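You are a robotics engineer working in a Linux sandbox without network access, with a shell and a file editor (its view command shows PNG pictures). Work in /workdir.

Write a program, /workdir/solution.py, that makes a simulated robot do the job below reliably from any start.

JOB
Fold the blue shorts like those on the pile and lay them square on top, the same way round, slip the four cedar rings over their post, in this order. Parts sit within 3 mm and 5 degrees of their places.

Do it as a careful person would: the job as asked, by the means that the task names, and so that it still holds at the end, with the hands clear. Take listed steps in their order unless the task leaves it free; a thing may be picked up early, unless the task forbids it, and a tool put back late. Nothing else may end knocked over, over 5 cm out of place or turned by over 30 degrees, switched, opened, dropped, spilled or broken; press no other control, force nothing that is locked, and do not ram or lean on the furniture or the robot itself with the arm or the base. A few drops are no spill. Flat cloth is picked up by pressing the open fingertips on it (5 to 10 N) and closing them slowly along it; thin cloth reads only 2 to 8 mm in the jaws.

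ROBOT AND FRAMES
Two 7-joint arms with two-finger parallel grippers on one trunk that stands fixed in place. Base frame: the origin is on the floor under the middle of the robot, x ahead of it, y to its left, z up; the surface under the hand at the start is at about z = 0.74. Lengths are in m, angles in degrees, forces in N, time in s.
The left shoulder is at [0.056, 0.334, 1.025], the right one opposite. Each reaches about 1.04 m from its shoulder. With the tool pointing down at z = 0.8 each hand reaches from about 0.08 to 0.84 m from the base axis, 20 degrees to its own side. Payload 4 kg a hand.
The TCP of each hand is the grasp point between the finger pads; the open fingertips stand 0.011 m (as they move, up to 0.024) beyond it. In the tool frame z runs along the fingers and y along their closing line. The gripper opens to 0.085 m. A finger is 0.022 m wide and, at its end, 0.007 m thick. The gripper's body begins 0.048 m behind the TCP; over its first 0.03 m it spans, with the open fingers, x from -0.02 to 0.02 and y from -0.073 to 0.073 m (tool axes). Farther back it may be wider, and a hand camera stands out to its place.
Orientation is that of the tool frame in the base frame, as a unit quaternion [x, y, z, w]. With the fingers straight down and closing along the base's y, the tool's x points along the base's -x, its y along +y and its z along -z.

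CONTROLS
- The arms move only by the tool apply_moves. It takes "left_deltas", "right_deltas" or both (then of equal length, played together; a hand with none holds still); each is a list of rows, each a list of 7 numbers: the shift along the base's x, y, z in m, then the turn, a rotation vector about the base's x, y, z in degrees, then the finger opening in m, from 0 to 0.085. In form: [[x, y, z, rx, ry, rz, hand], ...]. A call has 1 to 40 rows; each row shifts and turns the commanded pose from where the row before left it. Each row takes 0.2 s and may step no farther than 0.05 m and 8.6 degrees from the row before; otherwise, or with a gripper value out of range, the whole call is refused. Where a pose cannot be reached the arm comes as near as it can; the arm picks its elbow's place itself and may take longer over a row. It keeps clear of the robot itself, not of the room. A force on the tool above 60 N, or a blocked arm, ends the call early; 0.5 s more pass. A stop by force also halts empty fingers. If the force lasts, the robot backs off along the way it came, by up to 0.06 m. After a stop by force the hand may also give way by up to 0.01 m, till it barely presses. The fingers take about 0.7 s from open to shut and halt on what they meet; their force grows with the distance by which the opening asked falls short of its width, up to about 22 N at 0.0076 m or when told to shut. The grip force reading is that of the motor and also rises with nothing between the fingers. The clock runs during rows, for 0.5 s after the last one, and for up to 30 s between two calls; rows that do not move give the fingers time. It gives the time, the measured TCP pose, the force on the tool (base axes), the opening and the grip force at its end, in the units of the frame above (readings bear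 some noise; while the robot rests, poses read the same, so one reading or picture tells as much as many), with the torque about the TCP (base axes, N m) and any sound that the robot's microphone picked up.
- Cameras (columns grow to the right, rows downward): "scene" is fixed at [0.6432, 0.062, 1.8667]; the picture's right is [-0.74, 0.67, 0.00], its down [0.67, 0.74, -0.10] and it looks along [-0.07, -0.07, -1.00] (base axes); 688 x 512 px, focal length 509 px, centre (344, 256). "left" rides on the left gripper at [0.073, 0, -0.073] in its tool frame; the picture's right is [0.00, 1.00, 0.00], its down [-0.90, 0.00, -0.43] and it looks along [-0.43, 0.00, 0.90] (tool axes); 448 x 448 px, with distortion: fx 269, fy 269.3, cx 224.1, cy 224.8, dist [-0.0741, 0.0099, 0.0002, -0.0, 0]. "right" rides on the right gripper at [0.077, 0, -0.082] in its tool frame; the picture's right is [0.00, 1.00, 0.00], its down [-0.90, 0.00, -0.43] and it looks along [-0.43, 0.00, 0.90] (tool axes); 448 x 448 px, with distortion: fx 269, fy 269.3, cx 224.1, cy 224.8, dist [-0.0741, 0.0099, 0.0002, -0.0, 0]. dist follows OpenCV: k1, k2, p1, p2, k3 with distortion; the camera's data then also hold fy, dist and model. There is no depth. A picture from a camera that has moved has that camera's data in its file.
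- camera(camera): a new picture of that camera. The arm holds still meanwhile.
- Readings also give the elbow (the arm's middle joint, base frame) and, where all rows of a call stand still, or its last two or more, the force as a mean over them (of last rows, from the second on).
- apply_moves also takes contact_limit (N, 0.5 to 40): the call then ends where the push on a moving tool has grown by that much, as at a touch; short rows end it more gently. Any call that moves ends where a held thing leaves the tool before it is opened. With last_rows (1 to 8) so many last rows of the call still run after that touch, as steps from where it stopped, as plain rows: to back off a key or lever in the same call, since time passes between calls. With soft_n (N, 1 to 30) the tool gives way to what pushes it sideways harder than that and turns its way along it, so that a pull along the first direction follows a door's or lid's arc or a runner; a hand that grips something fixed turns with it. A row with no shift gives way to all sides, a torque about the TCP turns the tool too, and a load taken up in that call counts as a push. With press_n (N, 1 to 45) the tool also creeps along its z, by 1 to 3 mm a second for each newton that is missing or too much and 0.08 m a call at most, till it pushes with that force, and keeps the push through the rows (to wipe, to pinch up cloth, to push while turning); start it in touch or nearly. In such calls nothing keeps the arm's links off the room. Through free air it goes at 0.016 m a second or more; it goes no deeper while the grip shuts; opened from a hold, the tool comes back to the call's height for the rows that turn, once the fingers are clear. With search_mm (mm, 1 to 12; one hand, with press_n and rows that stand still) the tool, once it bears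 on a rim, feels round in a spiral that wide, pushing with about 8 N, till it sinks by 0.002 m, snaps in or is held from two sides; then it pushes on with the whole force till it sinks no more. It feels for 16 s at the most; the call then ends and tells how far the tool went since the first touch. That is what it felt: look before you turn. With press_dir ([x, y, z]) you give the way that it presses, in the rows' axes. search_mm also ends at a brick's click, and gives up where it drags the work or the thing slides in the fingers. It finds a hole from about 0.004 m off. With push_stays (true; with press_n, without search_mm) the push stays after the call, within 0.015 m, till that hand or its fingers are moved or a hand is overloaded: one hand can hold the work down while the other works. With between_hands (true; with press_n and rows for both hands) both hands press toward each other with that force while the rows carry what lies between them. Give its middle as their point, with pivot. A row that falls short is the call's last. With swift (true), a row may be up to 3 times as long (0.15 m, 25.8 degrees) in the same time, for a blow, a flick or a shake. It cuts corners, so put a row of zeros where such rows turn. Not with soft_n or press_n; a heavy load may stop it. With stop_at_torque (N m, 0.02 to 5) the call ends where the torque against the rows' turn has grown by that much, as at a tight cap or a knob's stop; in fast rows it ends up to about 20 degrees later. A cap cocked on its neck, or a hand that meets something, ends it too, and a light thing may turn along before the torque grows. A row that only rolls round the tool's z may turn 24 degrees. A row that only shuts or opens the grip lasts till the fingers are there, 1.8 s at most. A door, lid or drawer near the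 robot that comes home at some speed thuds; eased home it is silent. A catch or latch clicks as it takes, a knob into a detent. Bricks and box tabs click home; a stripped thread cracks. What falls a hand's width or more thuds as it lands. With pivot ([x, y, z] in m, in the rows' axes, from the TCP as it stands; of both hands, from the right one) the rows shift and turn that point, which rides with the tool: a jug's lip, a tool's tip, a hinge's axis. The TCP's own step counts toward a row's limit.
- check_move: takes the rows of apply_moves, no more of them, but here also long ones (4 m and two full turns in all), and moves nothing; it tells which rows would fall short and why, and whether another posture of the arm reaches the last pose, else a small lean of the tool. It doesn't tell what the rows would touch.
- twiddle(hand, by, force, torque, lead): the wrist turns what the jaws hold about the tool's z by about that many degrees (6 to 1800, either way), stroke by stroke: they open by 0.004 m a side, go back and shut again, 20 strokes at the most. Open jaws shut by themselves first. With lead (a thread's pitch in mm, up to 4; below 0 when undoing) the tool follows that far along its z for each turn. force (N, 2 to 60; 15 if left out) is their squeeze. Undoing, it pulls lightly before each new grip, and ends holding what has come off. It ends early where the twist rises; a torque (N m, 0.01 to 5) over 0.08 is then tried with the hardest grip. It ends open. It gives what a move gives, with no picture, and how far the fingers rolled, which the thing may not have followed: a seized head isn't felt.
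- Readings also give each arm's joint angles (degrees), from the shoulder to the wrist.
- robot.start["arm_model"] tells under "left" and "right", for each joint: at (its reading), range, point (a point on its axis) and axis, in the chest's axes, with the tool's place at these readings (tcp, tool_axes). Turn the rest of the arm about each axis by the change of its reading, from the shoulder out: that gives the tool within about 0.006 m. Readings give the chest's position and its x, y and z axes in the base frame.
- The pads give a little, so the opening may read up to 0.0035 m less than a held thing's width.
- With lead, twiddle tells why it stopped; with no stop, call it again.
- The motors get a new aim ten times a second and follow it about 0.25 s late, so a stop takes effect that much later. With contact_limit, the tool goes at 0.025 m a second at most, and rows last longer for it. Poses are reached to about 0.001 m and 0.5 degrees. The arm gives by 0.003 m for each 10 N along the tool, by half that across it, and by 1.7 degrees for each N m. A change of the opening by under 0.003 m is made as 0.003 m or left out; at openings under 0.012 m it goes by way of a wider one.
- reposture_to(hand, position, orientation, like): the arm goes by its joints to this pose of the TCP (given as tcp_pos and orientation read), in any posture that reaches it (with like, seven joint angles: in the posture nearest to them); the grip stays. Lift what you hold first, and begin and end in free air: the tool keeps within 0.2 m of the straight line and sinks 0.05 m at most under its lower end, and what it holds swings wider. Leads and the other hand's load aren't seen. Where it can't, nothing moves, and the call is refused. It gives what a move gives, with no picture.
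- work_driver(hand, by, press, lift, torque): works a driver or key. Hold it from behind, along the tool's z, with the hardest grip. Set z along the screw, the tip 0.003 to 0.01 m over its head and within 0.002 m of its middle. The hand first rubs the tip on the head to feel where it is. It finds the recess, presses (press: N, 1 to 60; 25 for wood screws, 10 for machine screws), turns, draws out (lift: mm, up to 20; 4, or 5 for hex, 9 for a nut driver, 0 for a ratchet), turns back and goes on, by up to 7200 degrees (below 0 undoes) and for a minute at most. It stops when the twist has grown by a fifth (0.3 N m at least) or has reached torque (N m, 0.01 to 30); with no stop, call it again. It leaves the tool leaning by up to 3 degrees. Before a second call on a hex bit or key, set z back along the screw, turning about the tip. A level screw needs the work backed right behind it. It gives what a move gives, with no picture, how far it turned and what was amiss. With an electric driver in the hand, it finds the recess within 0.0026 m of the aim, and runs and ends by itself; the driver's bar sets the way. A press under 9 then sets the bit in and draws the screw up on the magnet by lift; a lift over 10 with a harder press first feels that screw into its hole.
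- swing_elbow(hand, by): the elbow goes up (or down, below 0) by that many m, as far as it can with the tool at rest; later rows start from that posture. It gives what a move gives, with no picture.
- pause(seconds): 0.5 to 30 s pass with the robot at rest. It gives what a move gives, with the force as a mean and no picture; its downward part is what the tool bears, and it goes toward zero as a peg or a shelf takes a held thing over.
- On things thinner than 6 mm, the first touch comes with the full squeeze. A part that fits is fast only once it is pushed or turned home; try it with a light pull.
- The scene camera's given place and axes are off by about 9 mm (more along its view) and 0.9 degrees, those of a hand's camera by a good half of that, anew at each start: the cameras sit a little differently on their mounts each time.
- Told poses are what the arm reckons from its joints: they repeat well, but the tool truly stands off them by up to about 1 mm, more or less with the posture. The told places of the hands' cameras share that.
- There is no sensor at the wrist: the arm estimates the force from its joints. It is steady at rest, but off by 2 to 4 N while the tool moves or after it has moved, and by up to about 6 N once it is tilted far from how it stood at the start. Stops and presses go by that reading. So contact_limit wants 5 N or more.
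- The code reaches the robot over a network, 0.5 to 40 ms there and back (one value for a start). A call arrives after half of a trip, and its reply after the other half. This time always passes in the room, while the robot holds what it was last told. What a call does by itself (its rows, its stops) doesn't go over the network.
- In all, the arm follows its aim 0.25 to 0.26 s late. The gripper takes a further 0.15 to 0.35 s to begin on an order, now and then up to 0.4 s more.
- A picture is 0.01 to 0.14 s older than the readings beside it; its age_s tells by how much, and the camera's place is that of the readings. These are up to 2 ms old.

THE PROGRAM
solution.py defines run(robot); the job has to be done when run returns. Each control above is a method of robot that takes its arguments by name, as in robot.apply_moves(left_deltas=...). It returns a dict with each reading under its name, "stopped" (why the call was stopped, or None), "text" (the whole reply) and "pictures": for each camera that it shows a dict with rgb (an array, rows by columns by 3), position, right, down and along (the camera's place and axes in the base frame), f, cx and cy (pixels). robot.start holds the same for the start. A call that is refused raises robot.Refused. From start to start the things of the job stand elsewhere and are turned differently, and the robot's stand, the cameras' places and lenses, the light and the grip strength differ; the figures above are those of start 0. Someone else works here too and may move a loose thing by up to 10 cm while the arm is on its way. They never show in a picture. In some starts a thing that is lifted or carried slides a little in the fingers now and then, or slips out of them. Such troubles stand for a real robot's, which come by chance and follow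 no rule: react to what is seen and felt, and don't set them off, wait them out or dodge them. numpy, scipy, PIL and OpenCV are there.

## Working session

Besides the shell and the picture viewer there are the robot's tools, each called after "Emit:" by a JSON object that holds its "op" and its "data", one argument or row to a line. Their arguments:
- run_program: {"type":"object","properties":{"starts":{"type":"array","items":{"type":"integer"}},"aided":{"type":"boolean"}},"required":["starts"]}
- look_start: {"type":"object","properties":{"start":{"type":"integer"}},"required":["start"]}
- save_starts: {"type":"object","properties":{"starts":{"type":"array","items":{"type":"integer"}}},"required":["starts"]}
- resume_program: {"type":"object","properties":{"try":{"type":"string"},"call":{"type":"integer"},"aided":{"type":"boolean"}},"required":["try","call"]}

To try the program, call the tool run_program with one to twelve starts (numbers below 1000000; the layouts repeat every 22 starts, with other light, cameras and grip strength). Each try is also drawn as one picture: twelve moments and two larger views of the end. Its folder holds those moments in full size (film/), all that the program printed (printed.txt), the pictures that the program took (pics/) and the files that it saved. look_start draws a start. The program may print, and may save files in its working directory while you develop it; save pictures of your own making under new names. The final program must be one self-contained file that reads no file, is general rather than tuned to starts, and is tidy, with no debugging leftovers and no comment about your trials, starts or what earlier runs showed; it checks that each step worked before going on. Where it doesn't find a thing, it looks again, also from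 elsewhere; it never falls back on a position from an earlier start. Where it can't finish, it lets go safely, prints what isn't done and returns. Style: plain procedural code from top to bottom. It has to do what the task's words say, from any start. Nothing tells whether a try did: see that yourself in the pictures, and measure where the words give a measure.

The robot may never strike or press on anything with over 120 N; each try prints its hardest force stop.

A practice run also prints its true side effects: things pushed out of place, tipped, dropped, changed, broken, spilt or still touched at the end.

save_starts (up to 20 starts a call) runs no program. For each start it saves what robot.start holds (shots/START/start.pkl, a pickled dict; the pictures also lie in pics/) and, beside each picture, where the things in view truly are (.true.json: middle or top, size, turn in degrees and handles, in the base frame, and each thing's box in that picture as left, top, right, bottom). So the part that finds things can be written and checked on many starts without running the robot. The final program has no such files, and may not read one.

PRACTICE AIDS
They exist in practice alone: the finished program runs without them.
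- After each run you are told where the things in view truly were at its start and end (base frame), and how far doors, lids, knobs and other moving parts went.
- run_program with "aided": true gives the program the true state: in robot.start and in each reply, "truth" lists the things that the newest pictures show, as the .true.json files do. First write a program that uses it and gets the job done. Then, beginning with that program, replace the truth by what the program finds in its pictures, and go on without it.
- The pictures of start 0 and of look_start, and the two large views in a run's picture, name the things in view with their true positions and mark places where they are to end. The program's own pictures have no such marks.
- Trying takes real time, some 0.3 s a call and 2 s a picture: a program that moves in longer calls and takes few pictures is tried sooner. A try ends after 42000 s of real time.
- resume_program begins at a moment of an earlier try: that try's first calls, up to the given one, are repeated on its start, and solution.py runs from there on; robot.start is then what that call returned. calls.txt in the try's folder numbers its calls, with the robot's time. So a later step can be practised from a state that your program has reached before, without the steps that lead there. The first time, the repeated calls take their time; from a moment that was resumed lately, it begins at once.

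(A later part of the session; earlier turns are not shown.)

```bash
cd /workdir; ls; ls src runs; cat mk.sh; cat src/base0.py src/base1.py
```

```text
lay.py
mk.sh
mont.py
pics
runs
shots
show.py
solution.py
src
start0
tab.py
util.py
v
runs:
003_start21
004_start21
005_start11
006_start11
006_start9
007_start11
008_start11
009_start11
010_start11

src:
base0.py
base1.py
e1.py
e2.py
e3.py
e4.py
e5.py
e6.py
#!/bin/bash
cat "$@" > /workdir/solution.py
import numpy as np, time, cv2
from scipy.spatial.transform import Rotation as Rot
S={}
def init(robot):
    S['robot']=robot; S['r']=robot.start
    S['grip']={h:(0.085 if robot.start[h+'_finger_gap']>.08 else (0.0 if robot.start[h+'_finger_gap']<.015 else robot.start[h+'_finger_gap'])) for h in ('left','right')}
    S['t0']=time.time()
def pos(h): return np.array(S['r'][h+'_tcp_pos'])
def rot(h): return Rot.from_quat(S['r'][h+'_orientation'])
def tool(z,x):
    z=np.array(z,float); z/=np.linalg.norm(z); x=np.array(x,float); x=x-z*(x@z); x/=np.linalg.norm(x)
    return Rot.from_matrix(np.stack([x,np.cross(z,x),z],1))
def down(yaw=0): return Rot.from_euler('z',yaw,degrees=True)*tool([0,0,-1],[-1,0,0])
def status(tag=''):
    r=S['r']
    print(f"[{tag}] t={r['time_s']} real={time.time()-S['t0']:.0f}",*[f"{h[0]}:{np.round(r[h+'_tcp_pos'],3).tolist()} F{r[h+'_force']} g{r[h+'_finger_gap']}" for h in ('left','right')])
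    extra=[l for l in r['text'].split('\n') if not l.startswith(('left_','right_','chest','time_s')) and 'allow a turn' not in l]
    if extra: print('    ',extra)
def path(ways,step=.04,turn=8.,**kw):
    # ways: {hand:[(pos,rot,grip) ...]} equal lengths
    cur={h:(pos(h),rot(h),S['grip'][h]) for h in ways}
    rows={h:[] for h in ways}
    for k in range(len(next(iter(ways.values())))):
        n=1; tg={}
        for h in ways:
            w=list(ways[h][k])+[None]*4
            p=cur[h][0] if w[0] is None else np.array(w[0],float); R=cur[h][1] if w[1] is None else w[1]; g=cur[h][2] if w[2] is None else w[2]
            dv=(R*cur[h][1].inv()).as_rotvec(degrees=True)
            n=max(n,int(np.ceil(np.linalg.norm(p-cur[h][0])/step)),int(np.ceil(np.linalg.norm(dv)/turn)),w[3] or 1)
            tg[h]=(p,R,g,dv)
        for h in ways:
            p,R,g,dv=tg[h]
            for i in range(n):
                rows[h].append([*map(float,(p-cur[h][0])/n),*map(float,dv/n),float(cur[h][2]+(g-cur[h][2])*(i+1)/n)])
            cur[h]=(p,R,g)
    N=len(next(iter(rows.values())))
    for a in range(0,N,40):
        S['r']=S['robot'].apply_moves(**{h+'_deltas':[[*r[:6],min(max(r[6],0),.085)] for r in rows[h][a:a+40]] for h in ways},**kw)
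        for h in ways: S['grip'][h]=min(max(rows[h][a:a+40][-1][6],0),.085)
        if S['r'].get('stopped'): break
    return S['r']
def go(h,p=None,R=None,g=None,n=None,**kw): return path({h:[(p,R,g,n)]},**kw)
def cam(c):
    r=S['robot'].camera(camera=c); S['truth']=r.get('truth'); return r['pictures'][c]
def shorts():
    for t in S.get('truth') or []:
        if t['name']=='blue shorts': return t
def tell():
    t=shorts()
    if t: print('   TRUTH',{k:t.get(k) for k in ('own_corners','neck','lies_open','top_z')})
def look_at(eye,target,up):
    # tool pose so that the camera at eye looks at target; picture's up along 'up'
    a=np.array(target,float)-eye; a/=np.linalg.norm(a); d=-np.array(up,float); d-=a*(d@a); d/=np.linalg.norm(d); r=np.cross(d,a)
    C=np.stack([r,d,a],1); Ct=np.array([[0,1,0],[-.902,0,-.432],[-.432,0,.902]]).T
    R=Rot.from_matrix(C@np.linalg.inv(Ct))
    return np.array(eye)-R.apply([.075,0,-.078]),R
SH={'left':np.array([.056,.334,1.025]),'right':np.array([.059,-.335,1.025])}
UP,FORE,HAND=.4208,.3143,.3095
ZT=.74
def unit(v): v=np.array(v,float); return v/np.linalg.norm(v)
def margin(h,p,z):
    w=np.array(p)-HAND*z-SH[h]; d=np.linalg.norm(w)
    if d>UP+FORE-.012: return (UP+FORE-.012-d)*300
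    u=w/d; n=unit(np.array([0,0,1.])-u*u[2]); a=(UP*UP-FORE*FORE+d*d)/(2*d)
    if abs(a)>UP: return -50
    el=a*u+np.sqrt(UP*UP-a*a)*n; f=unit(w-el)
    return min(110-np.degrees(np.arccos(np.clip(f@z,-1,1))),(UP+FORE-.012-d)*300+1e-3, (d-.29)*300)
def nat(h,p,close=None,pmin=0,flat=True):
    """tool pose at p: least pitch that reaches; close = heading (deg) of closing line (kept level)"""
    e=np.array(p)-SH[h]; e[2]=0; e=unit(e)
    if close is not None:
        t=np.array([np.sin(np.radians(close)),-np.cos(np.radians(close)),0.]); t=t if t@e>=0 else -t
    else: t=e
    best=None
    for pit in np.arange(pmin,121,2.):
        z=t*np.sin(np.radians(pit))-np.array([0,0,np.cos(np.radians(pit))])
        m=margin(h,p,z)
        if best is None or m>best[0]: best=(m,pit,z)
        if m>0: break
    m,pit,z=best
    if m<0: print('   !! out of reach',h,np.round(p,3),m)
    return tool(z,t*np.cos(np.radians(pit))+np.array([0,0,np.sin(np.radians(pit))]))
def ext(g): return .024-.93*(.057-np.sqrt(.057**2-(g/2-.005)**2))
def tipdrop(R,g):
    m=R.as_matrix(); return -m[2,2]*ext(g)+abs(m[2,0])*.010
def tipshift(R,g):
    m=R.as_matrix(); v=m[:,2]*ext(g)-m[:,0]*.010*np.clip(m[2,0]*4,-1,1); v[2]=0; return v
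def flip():
    # turn both hands so that the cameras are on the far side
    w={}
    for h,s in (('left',1),('right',-1)):
        p=pos(h); q=p.copy(); q[2]=1.0
        w[h]=[(p+(q-p)*k/3,down(s*55*k),None) for k in (1,2,3)]
    path(w,turn=25,swift=True)
def pinch(spec,op=.05,depth=.001,n=5,hover=.05):
    # spec: {hand:(xy,close_heading[,z])}
    A,B,C={}, {}, {}
    for h,sp in spec.items():
        xy,cl=sp[:2]; zz=sp[2] if len(sp)>2 else ZT
        R=nat(h,[xy[0],xy[1],zz+.02+hover],cl,pmin=sp[3] if len(sp)>3 else 0)
        p=np.array([xy[0],xy[1],zz+depth])-tipshift(R,0.01)
        A[h]=[(p+[0,0,hover+tipdrop(R,op)],R,op)]
        B[h]=[(p+[0,0,.008+tipdrop(R,op)],R,op,2),(p+[0,0,tipdrop(R,op)],R,op,1)]
        C[h]=[(p+[0,0,tipdrop(R,.02)],R,0.0),(None,None,0,1)]
    path({h:A[h]+B[h] for h in A}); status('pressed'); path(C); status('pinched')
def line(h,a,b,close,n=4,pmin=0):
    return [(np.array(a)+(np.array(b)-np.array(a))*k/n,nat(h,np.array(a)+(np.array(b)-np.array(a))*k/n,close,pmin)) for k in range(1,n+1)]
def which():
    import os
    return os.getcwd()
def sweep(h,edge,inward,xdir,bite=.032,op=.055,tilt=6,zb=ZT,n=4,press=-.001):
    """outer finger sweeps the edge toward the inner finger, which stays put"""
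    d=np.array([inward[0],inward[1],0.]); t=np.radians(tilt)
    z=d*np.sin(t)-np.array([0,0,np.cos(t)])
    xd=np.array([-d[1],d[0],0]); xd=xd if xd@np.array(xdir)>0 else -xd
    R=tool(z,xd); y=d*np.cos(t)+np.array([0,0,np.sin(t)])
    def at(g):
        outer=np.array([edge[0],edge[1],zb+press])+d*(bite-g)
        return outer+y*(g/2+.004)-d*.004-z*ext(g)
    path({h:[(at(op)+[0,0,.05],R,op)]})
    path({h:[(at(op)+[0,0,.008],R,op,2),(at(op),R,op,1)]}); status('pressed')
    gs=np.linspace(op,.012,n+1)[1:]
    path({h:[(at(g),R,g) for g in gs]+[(None,None,0,1)]}); status('swept')
    return R
```

```bash
cd /workdir; cat util.py show.py mont.py tab.py; cat src/e5.py src/e6.py
```

```text
import numpy as np, cv2, pickle, json
from PIL import Image
def load(s): return pickle.load(open(f'/workdir/shots/{s}/start.pkl','rb'))
def loadpic(path):
    p=json.load(open(path.replace('.png','.json')))
    p={k:(np.array(v) if isinstance(v,list) else v) for k,v in p.items()}
    p['rgb']=np.array(Image.open(path).convert('RGB'))
    return p
def project(p,P):
    d=np.asarray(P,float)-p['position']
    z=d@p['along']; x=d@p['right']/z; y=d@p['down']/z
    if 'dist' in p:
        k1,k2,p1,p2,k3=p['dist']; r=x*x+y*y; g=1+k1*r+k2*r*r+k3*r**3
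        x,y=x*g+2*p1*x*y+p2*(r+2*x*x), y*g+p1*(r+2*y*y)+2*p2*x*y
    return np.stack([p['cx']+p['f']*x,p['cy']+p.get('fy',p['f'])*y],-1)
def ortho(p,c,half,res,z,yaw=0):
    # up = +x (turned by yaw), left = +y
    n=int(round(2*half/res)); a=half-(np.arange(n)+.5)*res
    X,Y=np.meshgrid(a,a,indexing='ij')
    cs,sn=np.cos(np.radians(yaw)),np.sin(np.radians(yaw))
    P=np.stack([c[0]+cs*X-sn*Y,c[1]+sn*X+cs*Y,np.full_like(X,z)],-1)
    uv=project(p,P).astype(np.float32)-0.5
    return cv2.remap(p['rgb'],uv[...,0],uv[...,1],cv2.INTER_CUBIC)
import sys,glob,os
from util import *
from PIL import ImageDraw
# usage: show.py run cols size cx cy half z spec...   (spec: NNN prefix; 'o' suffix = ortho)
def show(run,specs,cols=3,size=500,c=(.7,0),half=.4,z=.745,gamma=.8):
    T=[]
    for sp in specs:
        r=run
        if ':' in sp: r,sp=sp.split(':'); r=glob.glob(f'/workdir/runs/{r}*')[0]
        o=sp.endswith('o'); f=sorted(glob.glob(f"{r}/pics/{int(sp.rstrip('o')):03d}_*.png"))[0]
        p=loadpic(f)
        im=ortho(p,c,half,2*half/size,z) if o else cv2.resize(p['rgb'],(size,size*p['rgb'].shape[0]//p['rgb'].shape[1]),interpolation=cv2.INTER_AREA)
        t=np.zeros((size,size,3),np.uint8); t[:im.shape[0],:im.shape[1]]=im[:size,:size]
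        t=(255*(t/255.)**gamma).astype(np.uint8)
        cv2.putText(t,r.split('/')[-1][:12]+' '+os.path.basename(f)[:5],(3,14),0,.45,(255,0,0),1); T.append(t)
    cols=min(cols,len(T))
    while len(T)%cols: T.append(T[0]*0)
    Image.fromarray(np.vstack([np.hstack(T[i:i+cols]) for i in range(0,len(T),cols)])).save('/workdir/v/a.png')
def last(): return sorted(glob.glob('/workdir/runs/*'))[-1]
def auto(run=None,**kw):
    run=run or last(); sp=[]
    for f in sorted(glob.glob(run+'/pics/*.png')):
        b=os.path.basename(f)
        if b.startswith('000'): continue
        sp.append(b[:3]+('o' if 'scene' in b else ''))
    show(run,sp[kw.pop('skip',0):],**kw)
import sys,glob
from PIL import Image, ImageDraw
import numpy as np
def mont(files,out,cols=4,h=448,gamma=1):
    ims=[]
    for f in files:
        im=Image.open(f).convert('RGB'); im=im.resize((int(im.width*h/im.height),h),Image.LANCZOS)
        ImageDraw.Draw(im).text((3,3),f.split('/')[-1],fill='red'); ims.append(im)
    w=max(i.width for i in ims); rows=(len(ims)+cols-1)//cols
    M=Image.new('RGB',(w*min(cols,len(ims)),h*rows))
    for k,i in enumerate(ims): M.paste(i,(w*(k%cols),h*(k//cols)))
    M.save(out)
if __name__=='__main__':
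    mont(sys.argv[3:],'/workdir/v/a.png',int(sys.argv[1]),int(sys.argv[2]))
from util import *
ZT=.74
def sample(p,P):
    d=P-p['position']; front=(d@p['along'])>.55*np.linalg.norm(d,axis=-1)
    uv=project(p,np.where(front[...,None],P,p['position']+p['along'])).astype(np.float32)-.5
    h,w=p['rgb'].shape[:2]
    ok=front&(uv[...,0]>1)&(uv[...,0]<w-2)&(uv[...,1]>1)&(uv[...,1]<h-2)
    return cv2.remap(p['rgb'],uv[...,0],uv[...,1],cv2.INTER_LINEAR).astype(np.float32),ok
def wood(rgb):
    s=rgb.sum(-1)+30
    return np.clip((rgb[...,0]-rgb[...,2])/s*25,-1,1.5)+np.log(s)
def edge_scores(pics,n,offs,along):
    t=np.array([-n[1],n[0]])
    P=offs[:,None,None]*n+along[None,:,None]*t; P=np.dstack([P,np.full(P.shape[:2],ZT)])
    tot=np.zeros(len(offs))
    for p in pics:
        rgb,ok=sample(p,P); w=wood(rgb); ok&=rgb.max(-1)>45
        g=np.zeros_like(w); g[2:-2]=np.where(ok[4:]&ok[:-4],np.clip(w[4:]-w[:-4],-.6,.6),0)
        tot+=g.sum(1)
    return tot
def front_edge(pics):
    best=(-1,)
    offs=np.arange(.3,.62,.004)
    for a in np.arange(-70,70.1,1.):
        n=np.array([np.cos(np.radians(a)),np.sin(np.radians(a))])
        sc=edge_scores(pics,n,offs,np.arange(-.7,.7,.02)); sc=np.convolve(sc,[1,2,3,2,1],'same')
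        k=sc.argmax()
        if sc[k]>best[0]: best=(sc[k],a,offs[k])
    return best
if __name__=='__main__':
  for s in range(24):
    pics=list(load(s)['pictures'].values())
    sc,a,u0=front_edge(pics)
    n=np.array([np.cos(np.radians(a)),np.sin(np.radians(a))]); t=np.array([-n[1],n[0]])
    ends=[]
    for sg in (1,-1):
        offs=np.arange(-1.3,-.3,.004); e=edge_scores(pics,sg*t,offs,-sg*(u0+np.arange(.02,.6,.02))); k=e.argmax(); ends.append((round(sg*offs[k],3),round(e[k],1)))
    T=json.load(open(f'shots/{s}/pics/000_scene.true.json'))['things']
    pile=None
    for c in ('scene','right','left'):
        for x in json.load(open(f'shots/{s}/pics/000_{c}.true.json'))['things']:
            if x['name']=='folded shorts' and x['centre'][2]>.76: pile=x
    f=lambda p:(round(float(np.dot(p[:2],n)-u0),2),round(float(np.dot(p[:2],t)),2))
    print(s,int(sc),a,round(u0,3),[(float(x),float(y)) for x,y in ends],'heap',f(T[0]['centre']),'post',f(T[1]['centre']),'pile',pile and (f(pile['centre']),pile['yaw']+90-a))
def run(robot):
    init(robot); cam('scene'); t=shorts()
    O=np.array(t['own_corners'])[:,:2]; W1,W2=O[2],O[3]
    u=unit(W2-W1); d=np.array([-u[1],u[0]]); hd=np.degrees(np.arctan2(u[1],u[0]))
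    pinch({'left':(W2-u*.02+d*.018,hd+15),'right':(W1+u*.02+d*.018,hd)},op=.04)
    sep=.308; yc=.0
    L=[];Rr=[]
    for k,(c,a) in enumerate([([.68,-.1,.9],45),([.6,-.05,1.1],65),([.48,yc,1.24],85),([.35,yc,1.22],90),([.35,yc,.98],90),([.45,yc,.86],90),([.66,yc,.772],90)]):
        v=np.array([np.cos(np.radians(a)),np.sin(np.radians(a)),0])*sep/2
        L.append((c+v,nat('left',c+v,a))); Rr.append((c-v,nat('right',c-v,a)))
    path({'left':L,'right':Rr}); status('laid')
    path({'right':[(None,None,.04,1),(pos('right')+[0,0,.06],),(np.array([.55,-.5,.95]),)]}); status('away')
    cam('scene');tell()
    W=[]; r=sep/2-.004
    for a in np.radians([15,35,60,90,120,145,165,180]):
        p=np.array([.66,yc+.004+r*np.cos(a),.775+.8*r*np.sin(a)]); W.append((p,nat('left',p,90)))
    path({'left':W}); status('over')
    path({'left':[(None,None,.04,1),(pos('left')+[0,-.02,.04],),(np.array([.5,.4,.95]),nat('left',[.5,.4,.95],90))]}); status('away')
    cam('scene');tell(); t=shorts(); O=np.array(t['own_corners'])
    R=sweep('right',[min(O[2,0],O[3,0])-.002,yc-.125],[-1,0],[0,1,0])
    cam('right')
    p=pos('right')
    P,RL=look_at(np.array([.40,.25,1.05]),[.8,-.15,1.0],[0,0,1])
    path({'right':[(p+[0,0,.1],),([.72,-.14,1.08],tool([1,0,-1],[0,1,0])),([.80,-.16,1.27],tool([1,0,-.4],[0,1,0]))]}); status('up')
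    cam('scene');tell();cam('right')
    path({'left':[([.55,.3,1.05],tool([.7,-1,-.3],[0,0,1]))]})
    cam('left');tell()
def fast(ways): return path(ways,step=.12,turn=22,swift=True)
def run(robot):
    init(robot); cam('scene'); t=shorts()
    O=np.array(t['own_corners'])[:,:2]; W1,W2=O[2],O[3]
    u=unit(W2-W1); d=np.array([-u[1],u[0]]); hd=np.degrees(np.arctan2(u[1],u[0]))
    pinch({'left':(W2-u*.02+d*.018,hd+15),'right':(W1+u*.02+d*.018,hd)},op=.04)
    sep=.308; a0=25
    ua=np.array([np.cos(np.radians(a0)),np.sin(np.radians(a0)),0]); dl=np.array([-ua[1],ua[0],0])
    c1=np.array([.76,-.09,.774])
    L=[];Rr=[]
    for k,(c,a) in enumerate([([.70,-.07,.9],30),([.66,.05,1.1],30),(c1+dl*.3+[0,0,.46],a0),(c1+dl*.43+[0,0,.46],a0),(c1+dl*.3+[0,0,.28],a0),(c1+dl*.15+[0,0,.12],a0),(c1,a0)]):
        v=np.array([np.cos(np.radians(a)),np.sin(np.radians(a)),0])*sep/2
        L.append((c+v,nat('left',c+v,a+25))); Rr.append((c-v,nat('right',c-v,a+(60 if 0<k<5 else 25))))
    path({'left':L,'right':Rr},step=.05); status('laid')
    path({'right':[(None,None,.04,1),(pos('right')+[0,0,.05],)]});fast({'right':[(np.array([.5,-.55,.95]),)]}); status('away')
    cam('scene');tell()
    W=[]; r=sep/2-.004
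    for a in np.radians([15,35,60,90,120,145,165,180]):
        p=c1+ua*(.004+r*np.cos(a))+[0,0,.003+.8*r*np.sin(a)]; W.append((p,nat('left',p,a0+25-20*a/np.pi)))
    path({'left':W},step=.05); status('over')
    path({'left':[(None,None,.04,1),(pos('left')-ua*.02+[0,0,.04],)]});fast({'left':[(np.array([.45,.45,.95]),nat('left',[.45,.45,.95],90))]}); status('away')
    cam('scene');tell(); t=shorts(); O=np.array(t['own_corners']); N=np.array(t['neck'])
    if O[:,2].min()<.7: return
    uu=unit((O[2]-N)[:2]); dd=np.array([uu[1],-uu[0]])
    e=N[:2]+uu*.125
    R=sweep('right',e,dd,[1,0,0])
    cam('right')
    p=pos('right')
    path({'right':[(p+[0,0.03,.1],),([.66,.03,1.06],Rot.from_euler('y',-35,degrees=True)*R),([.68,.0,1.27],Rot.from_euler('y',-60,degrees=True)*R)]},step=.05); status('up')
    fast({'left':[([.60,.33,1.05],tool([.3,-1,0.3],[0,0,1]))]})
    cam('left');cam('scene');tell();cam('right')
```

View /workdir/start0/pics/000_scene.png

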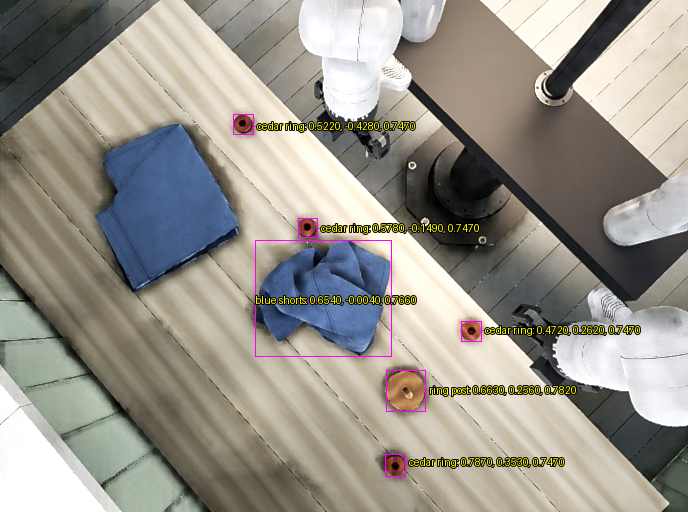

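```bash
cd /workdir; cat lay.py; python3 tab.py; cat shots/0/pics/000_scene.true.json | head -c 3000; cat runs/007_start11/printed.txt | head -50
```

```text
from util import *
res=.004; half=1.3
tiles=[]
for s in range(22):
    d=load(s)['pictures']
    c=[0.0,0]
    im=None
    for cam in ('left','right','scene'):
        p=d[cam]; n=int(2*half/res); a=half-(np.arange(n)+.5)*res
        X,Y=np.meshgrid(a,a,indexing='ij'); P=np.stack([X,Y,np.full_like(X,.745)],-1)
        dd=P-p['position']; ok=(dd@p['along'])>0.55*np.linalg.norm(dd,axis=-1)
        o=ortho(p,c,half,res,.745); o[~ok]=0
        if im is None: im=o
        else:
            m=o.max(-1)>45; im[m]=o[m]
    im=np.ascontiguousarray(im)
    px=lambda x,y:(int((half-y)/res),int((half-x)/res))
    for sy,col in ((.334,(255,0,0)),(-.334,(0,200,0))):
        for r in (.73,.92): cv2.circle(im,px(.056,sy),int(r/res),col,1)
        cv2.circle(im,px(.056,sy),4,col,-1)
    cv2.putText(im,str(s),(20,30),0,1,(255,255,0),2)
    tiles.append(im[:360,25:-25])
tiles+= [tiles[0]*0]*2
for g in range(2):
    Image.fromarray(np.vstack([np.hstack(tiles[g*12+3*r:g*12+3*r+3]) for r in range(4)])).save(f'v/lay{g}.png')
0 384 -1.0 0.44 [(-0.74, 13.0), (0.356, 2.5)] heap (0.21, 0.01) post (0.22, 0.27) pile None
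1 423 0.0 0.472 [(-0.34, 4.0), (0.704, 2.0)] heap (0.25, -0.12) post (0.09, 0.24) pile None
2 459 44.0 0.56 [(-0.756, 1.9), (0.82, 8.4)] heap (0.24, 0.09) post (0.22, 0.29) pile None
3 625 -45.0 0.516 [(-0.388, 1.2), (0.896, 18.6)] heap (0.22, 0.11) post (0.17, 0.53) pile None
4 484 0.0 0.416 [(-0.42, 1.2), (0.56, 2.4)] heap (0.22, 0.29) post (0.12, 0.73) pile ((0.31, -0.08), np.float64(7.0))
5 565 0.0 0.416 [(-0.772, 5.3), (0.828, 2.9)] heap (0.26, 0.06) post (0.12, 0.5) pile None
6 401 1.0 0.424 [(-0.356, 2.4), (0.876, 14.4)] heap (0.24, 0.08) post (0.34, 0.29) pile ((0.39, -0.36), np.float64(14.0))
7 429 44.0 0.52 [(-0.748, 9.6), (0.84, 4.8)] heap (0.28, 0.11) post (0.09, 0.45) pile None
8 329 0.0 0.42 [(-0.428, 1.7), (0.688, 8.7)] heap (0.24, -0.1) post (0.25, 0.29) pile ((0.31, -0.45), np.float64(10.0))
9 613 -1.0 0.46 [(-0.856, 4.2), (0.768, 8.9)] heap (0.27, -0.03) post (0.27, 0.4) pile None
10 423 -45.0 0.504 [(-0.448, 3.7), (0.756, 7.7)] heap (0.22, 0.01) post (0.27, 0.3) pile None
11 314 -4.0 0.492 [(-0.692, 8.3), (0.92, 6.4)] heap (0.19, 0.04) post (0.24, 0.43) pile None
12 429 0.0 0.42 [(-0.32, 3.9), (0.764, 11.4)] heap (0.26, -0.01) post (0.3, 0.31) pile None
13 475 45.0 0.568 [(-0.628, 6.3), (0.376, 1.3)] heap (0.21, -0.02) post (0.27, 0.46) pile None
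14 424 45.0 0.5 [(-0.928, 4.2), (0.332, 3.6)] heap (0.27, -0.07) post (0.28, 0.21) pile None
15 516 1.0 0.42 [(-0.316, 15.3), (0.456, 1.3)] heap (0.25, -0.06) post (0.28, 0.12) pile None
16 438 1.0 0.42 [(-0.928, 12.6), (0.668, 7.2)] heap (0.23, -0.11) post (0.13, 0.17) pile ((0.3, -0.44), np.float64(20.0))
17 547 0.0 0.424 [(-0.336, 7.1), (0.44, 5.2)] heap (0.29, -0.07) post (0.18, 0.38) pile None
18 393 1.0 0.428 [(-0.32, 4.2), (0.52, 1.1)] heap (0.24, -0.07) post (0.18, 0.11) pile None
19 424 0.0 0.42 [(-0.34, 6.9), (0.716, 15.6)] heap (0.25, -0.1) post (0.11, 0.29) pile None
20 252 -44.0 0.516 [(-0.396, 1.0), (0.824, 24.3)] heap (0.29, 0.02) post (0.37, 0.42) pile ((0.34, -0.3), np.float64(-1.0))
21 454 0.0 0.42 [(-0.448, 2.2), (0.328, 4.9)] heap (0.25, 0.08) post (0.15, 0.33) pile ((0.29, -0.33), np.float64(-2.0))
22 469 0.0 0.424 [(-0.46, 2.6), (0.336, 4.4)] heap (0.23, -0.0) post (0.24, 0.26) pile None
23 489 0.0 0.46 [(-0.888, 17.4), (0.684, 16.7)] heap (0.26, -0.12) post (0.1, 0.24) pile None
{"time_s": 0.0, "things": [{"name": "blue shorts", "centre": [0.654, -0.004, 0.766], "corners": [[0.495, 0.033, 0.751], [0.649, -0.12, 0.772], [0.803, -0.076, 0.745], [0.684, 0.139, 0.75]], "top_z": 0.82, "own_corners": [[0.682, 0.072, 0.741], [0.689, -0.104, 0.741], [0.649, 0.007, 0.761], [0.679, 0.017, 0.768]], "lies_open": 0.21, "neck": [0.695, 0.068, 0.764], "box": [255, 240, 391, 356]}, {"name": "ring post", "centre": [0.663, 0.256, 0.782], "size": [0.084, 0.084, 0.085], "yaw": 16.0, "tilt": 0, "foot_top_z": [0.74, 0.825], "box": [386, 370, 425, 411]}, {"name": "cedar ring", "centre": [0.472, 0.262, 0.747], "size": [0.042, 0.042, 0.015], "yaw": 90.0, "tilt": 0, "foot_top_z": [0.74, 0.755], "box": [461, 321, 481, 341]}, {"name": "cedar ring", "centre": [0.787, 0.353, 0.747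], "size": [0.042, 0.042, 0.015], "yaw": 44.0, "tilt": 0, "foot_top_z": [0.74, 0.755], "box": [385, 454, 405, 476]}, {"name": "cedar ring", "centre": [0.578, -0.149, 0.747], "size": [0.042, 0.042, 0.015], "yaw": -119.0, "tilt": 0, "foot_top_z": [0.74, 0.755], "box": [298, 218, 317, 237]}, {"name": "cedar ring", "centre": [0.522, -0.428, 0.747], "size": [0.042, 0.042, 0.015], "yaw": 6.0, "tilt": 0, "foot_top_z": [0.74, 0.755], "box": [233, 114, 253, 134]}]}   TRUTH {'own_corners': [[0.617, 0.232, 0.741], [0.539, -0.255, 0.744], [0.563, -0.226, 0.761], [0.866, -0.039, 0.753]], 'neck': [0.719, -0.147, 0.742], 'lies_open': 0.57, 'top_z': 0.807}
[pressed] t=31.7 real=19 l:[0.837, -0.032, 0.769] F[-1.6, 0.9, 3.7] g0.0396 r:[0.57, -0.2, 0.766] F[-1.4, -0.1, 5.5] g0.04
[pinched] t=33.4 real=46 l:[0.834, -0.037, 0.77] F[-4.3, -0.7, 6.8] g0.0088 r:[0.574, -0.199, 0.767] F[1.4, 2.7, 9.0] g0.008
[up] t=38.4 real=113 l:[0.362, 0.217, 1.192] F[-0.9, -9.2, -1.5] g0.0088 r:[0.356, -0.093, 1.194] F[0.2, 9.1, -1.5] g0.0064
   TRUTH {'own_corners': [[0.298, 0.304, 0.769], [0.299, -0.147, 0.751], [0.375, -0.095, 1.17], [0.376, 0.22, 1.164]], 'neck': [0.38, 0.069, 1.131], 'lies_open': 0.23, 'top_z': 1.19}
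[laid] t=43.0 real=182 l:[0.929, 0.214, 0.777] F[-0.5, -5.4, -0.5] g0.0088 r:[0.929, -0.093, 0.778] F[-2.0, 6.7, 0.3] g0.006
[away] t=48.6 real=219 l:[0.6, 0.51, 1.0] F[0.4, 0.9, -0.4] g0.0404 r:[0.601, -0.51, 1.0] F[-1.7, 0.1, -0.2] g0.0404
   TRUTH {'own_corners': [[0.491, 0.322, 0.755], [0.506, -0.241, 0.746], [0.964, -0.108, 0.746], [0.955, 0.233, 0.75]], 'neck': [0.958, 0.068, 0.742], 'lies_open': 0.92, 'top_z': 0.765}
```

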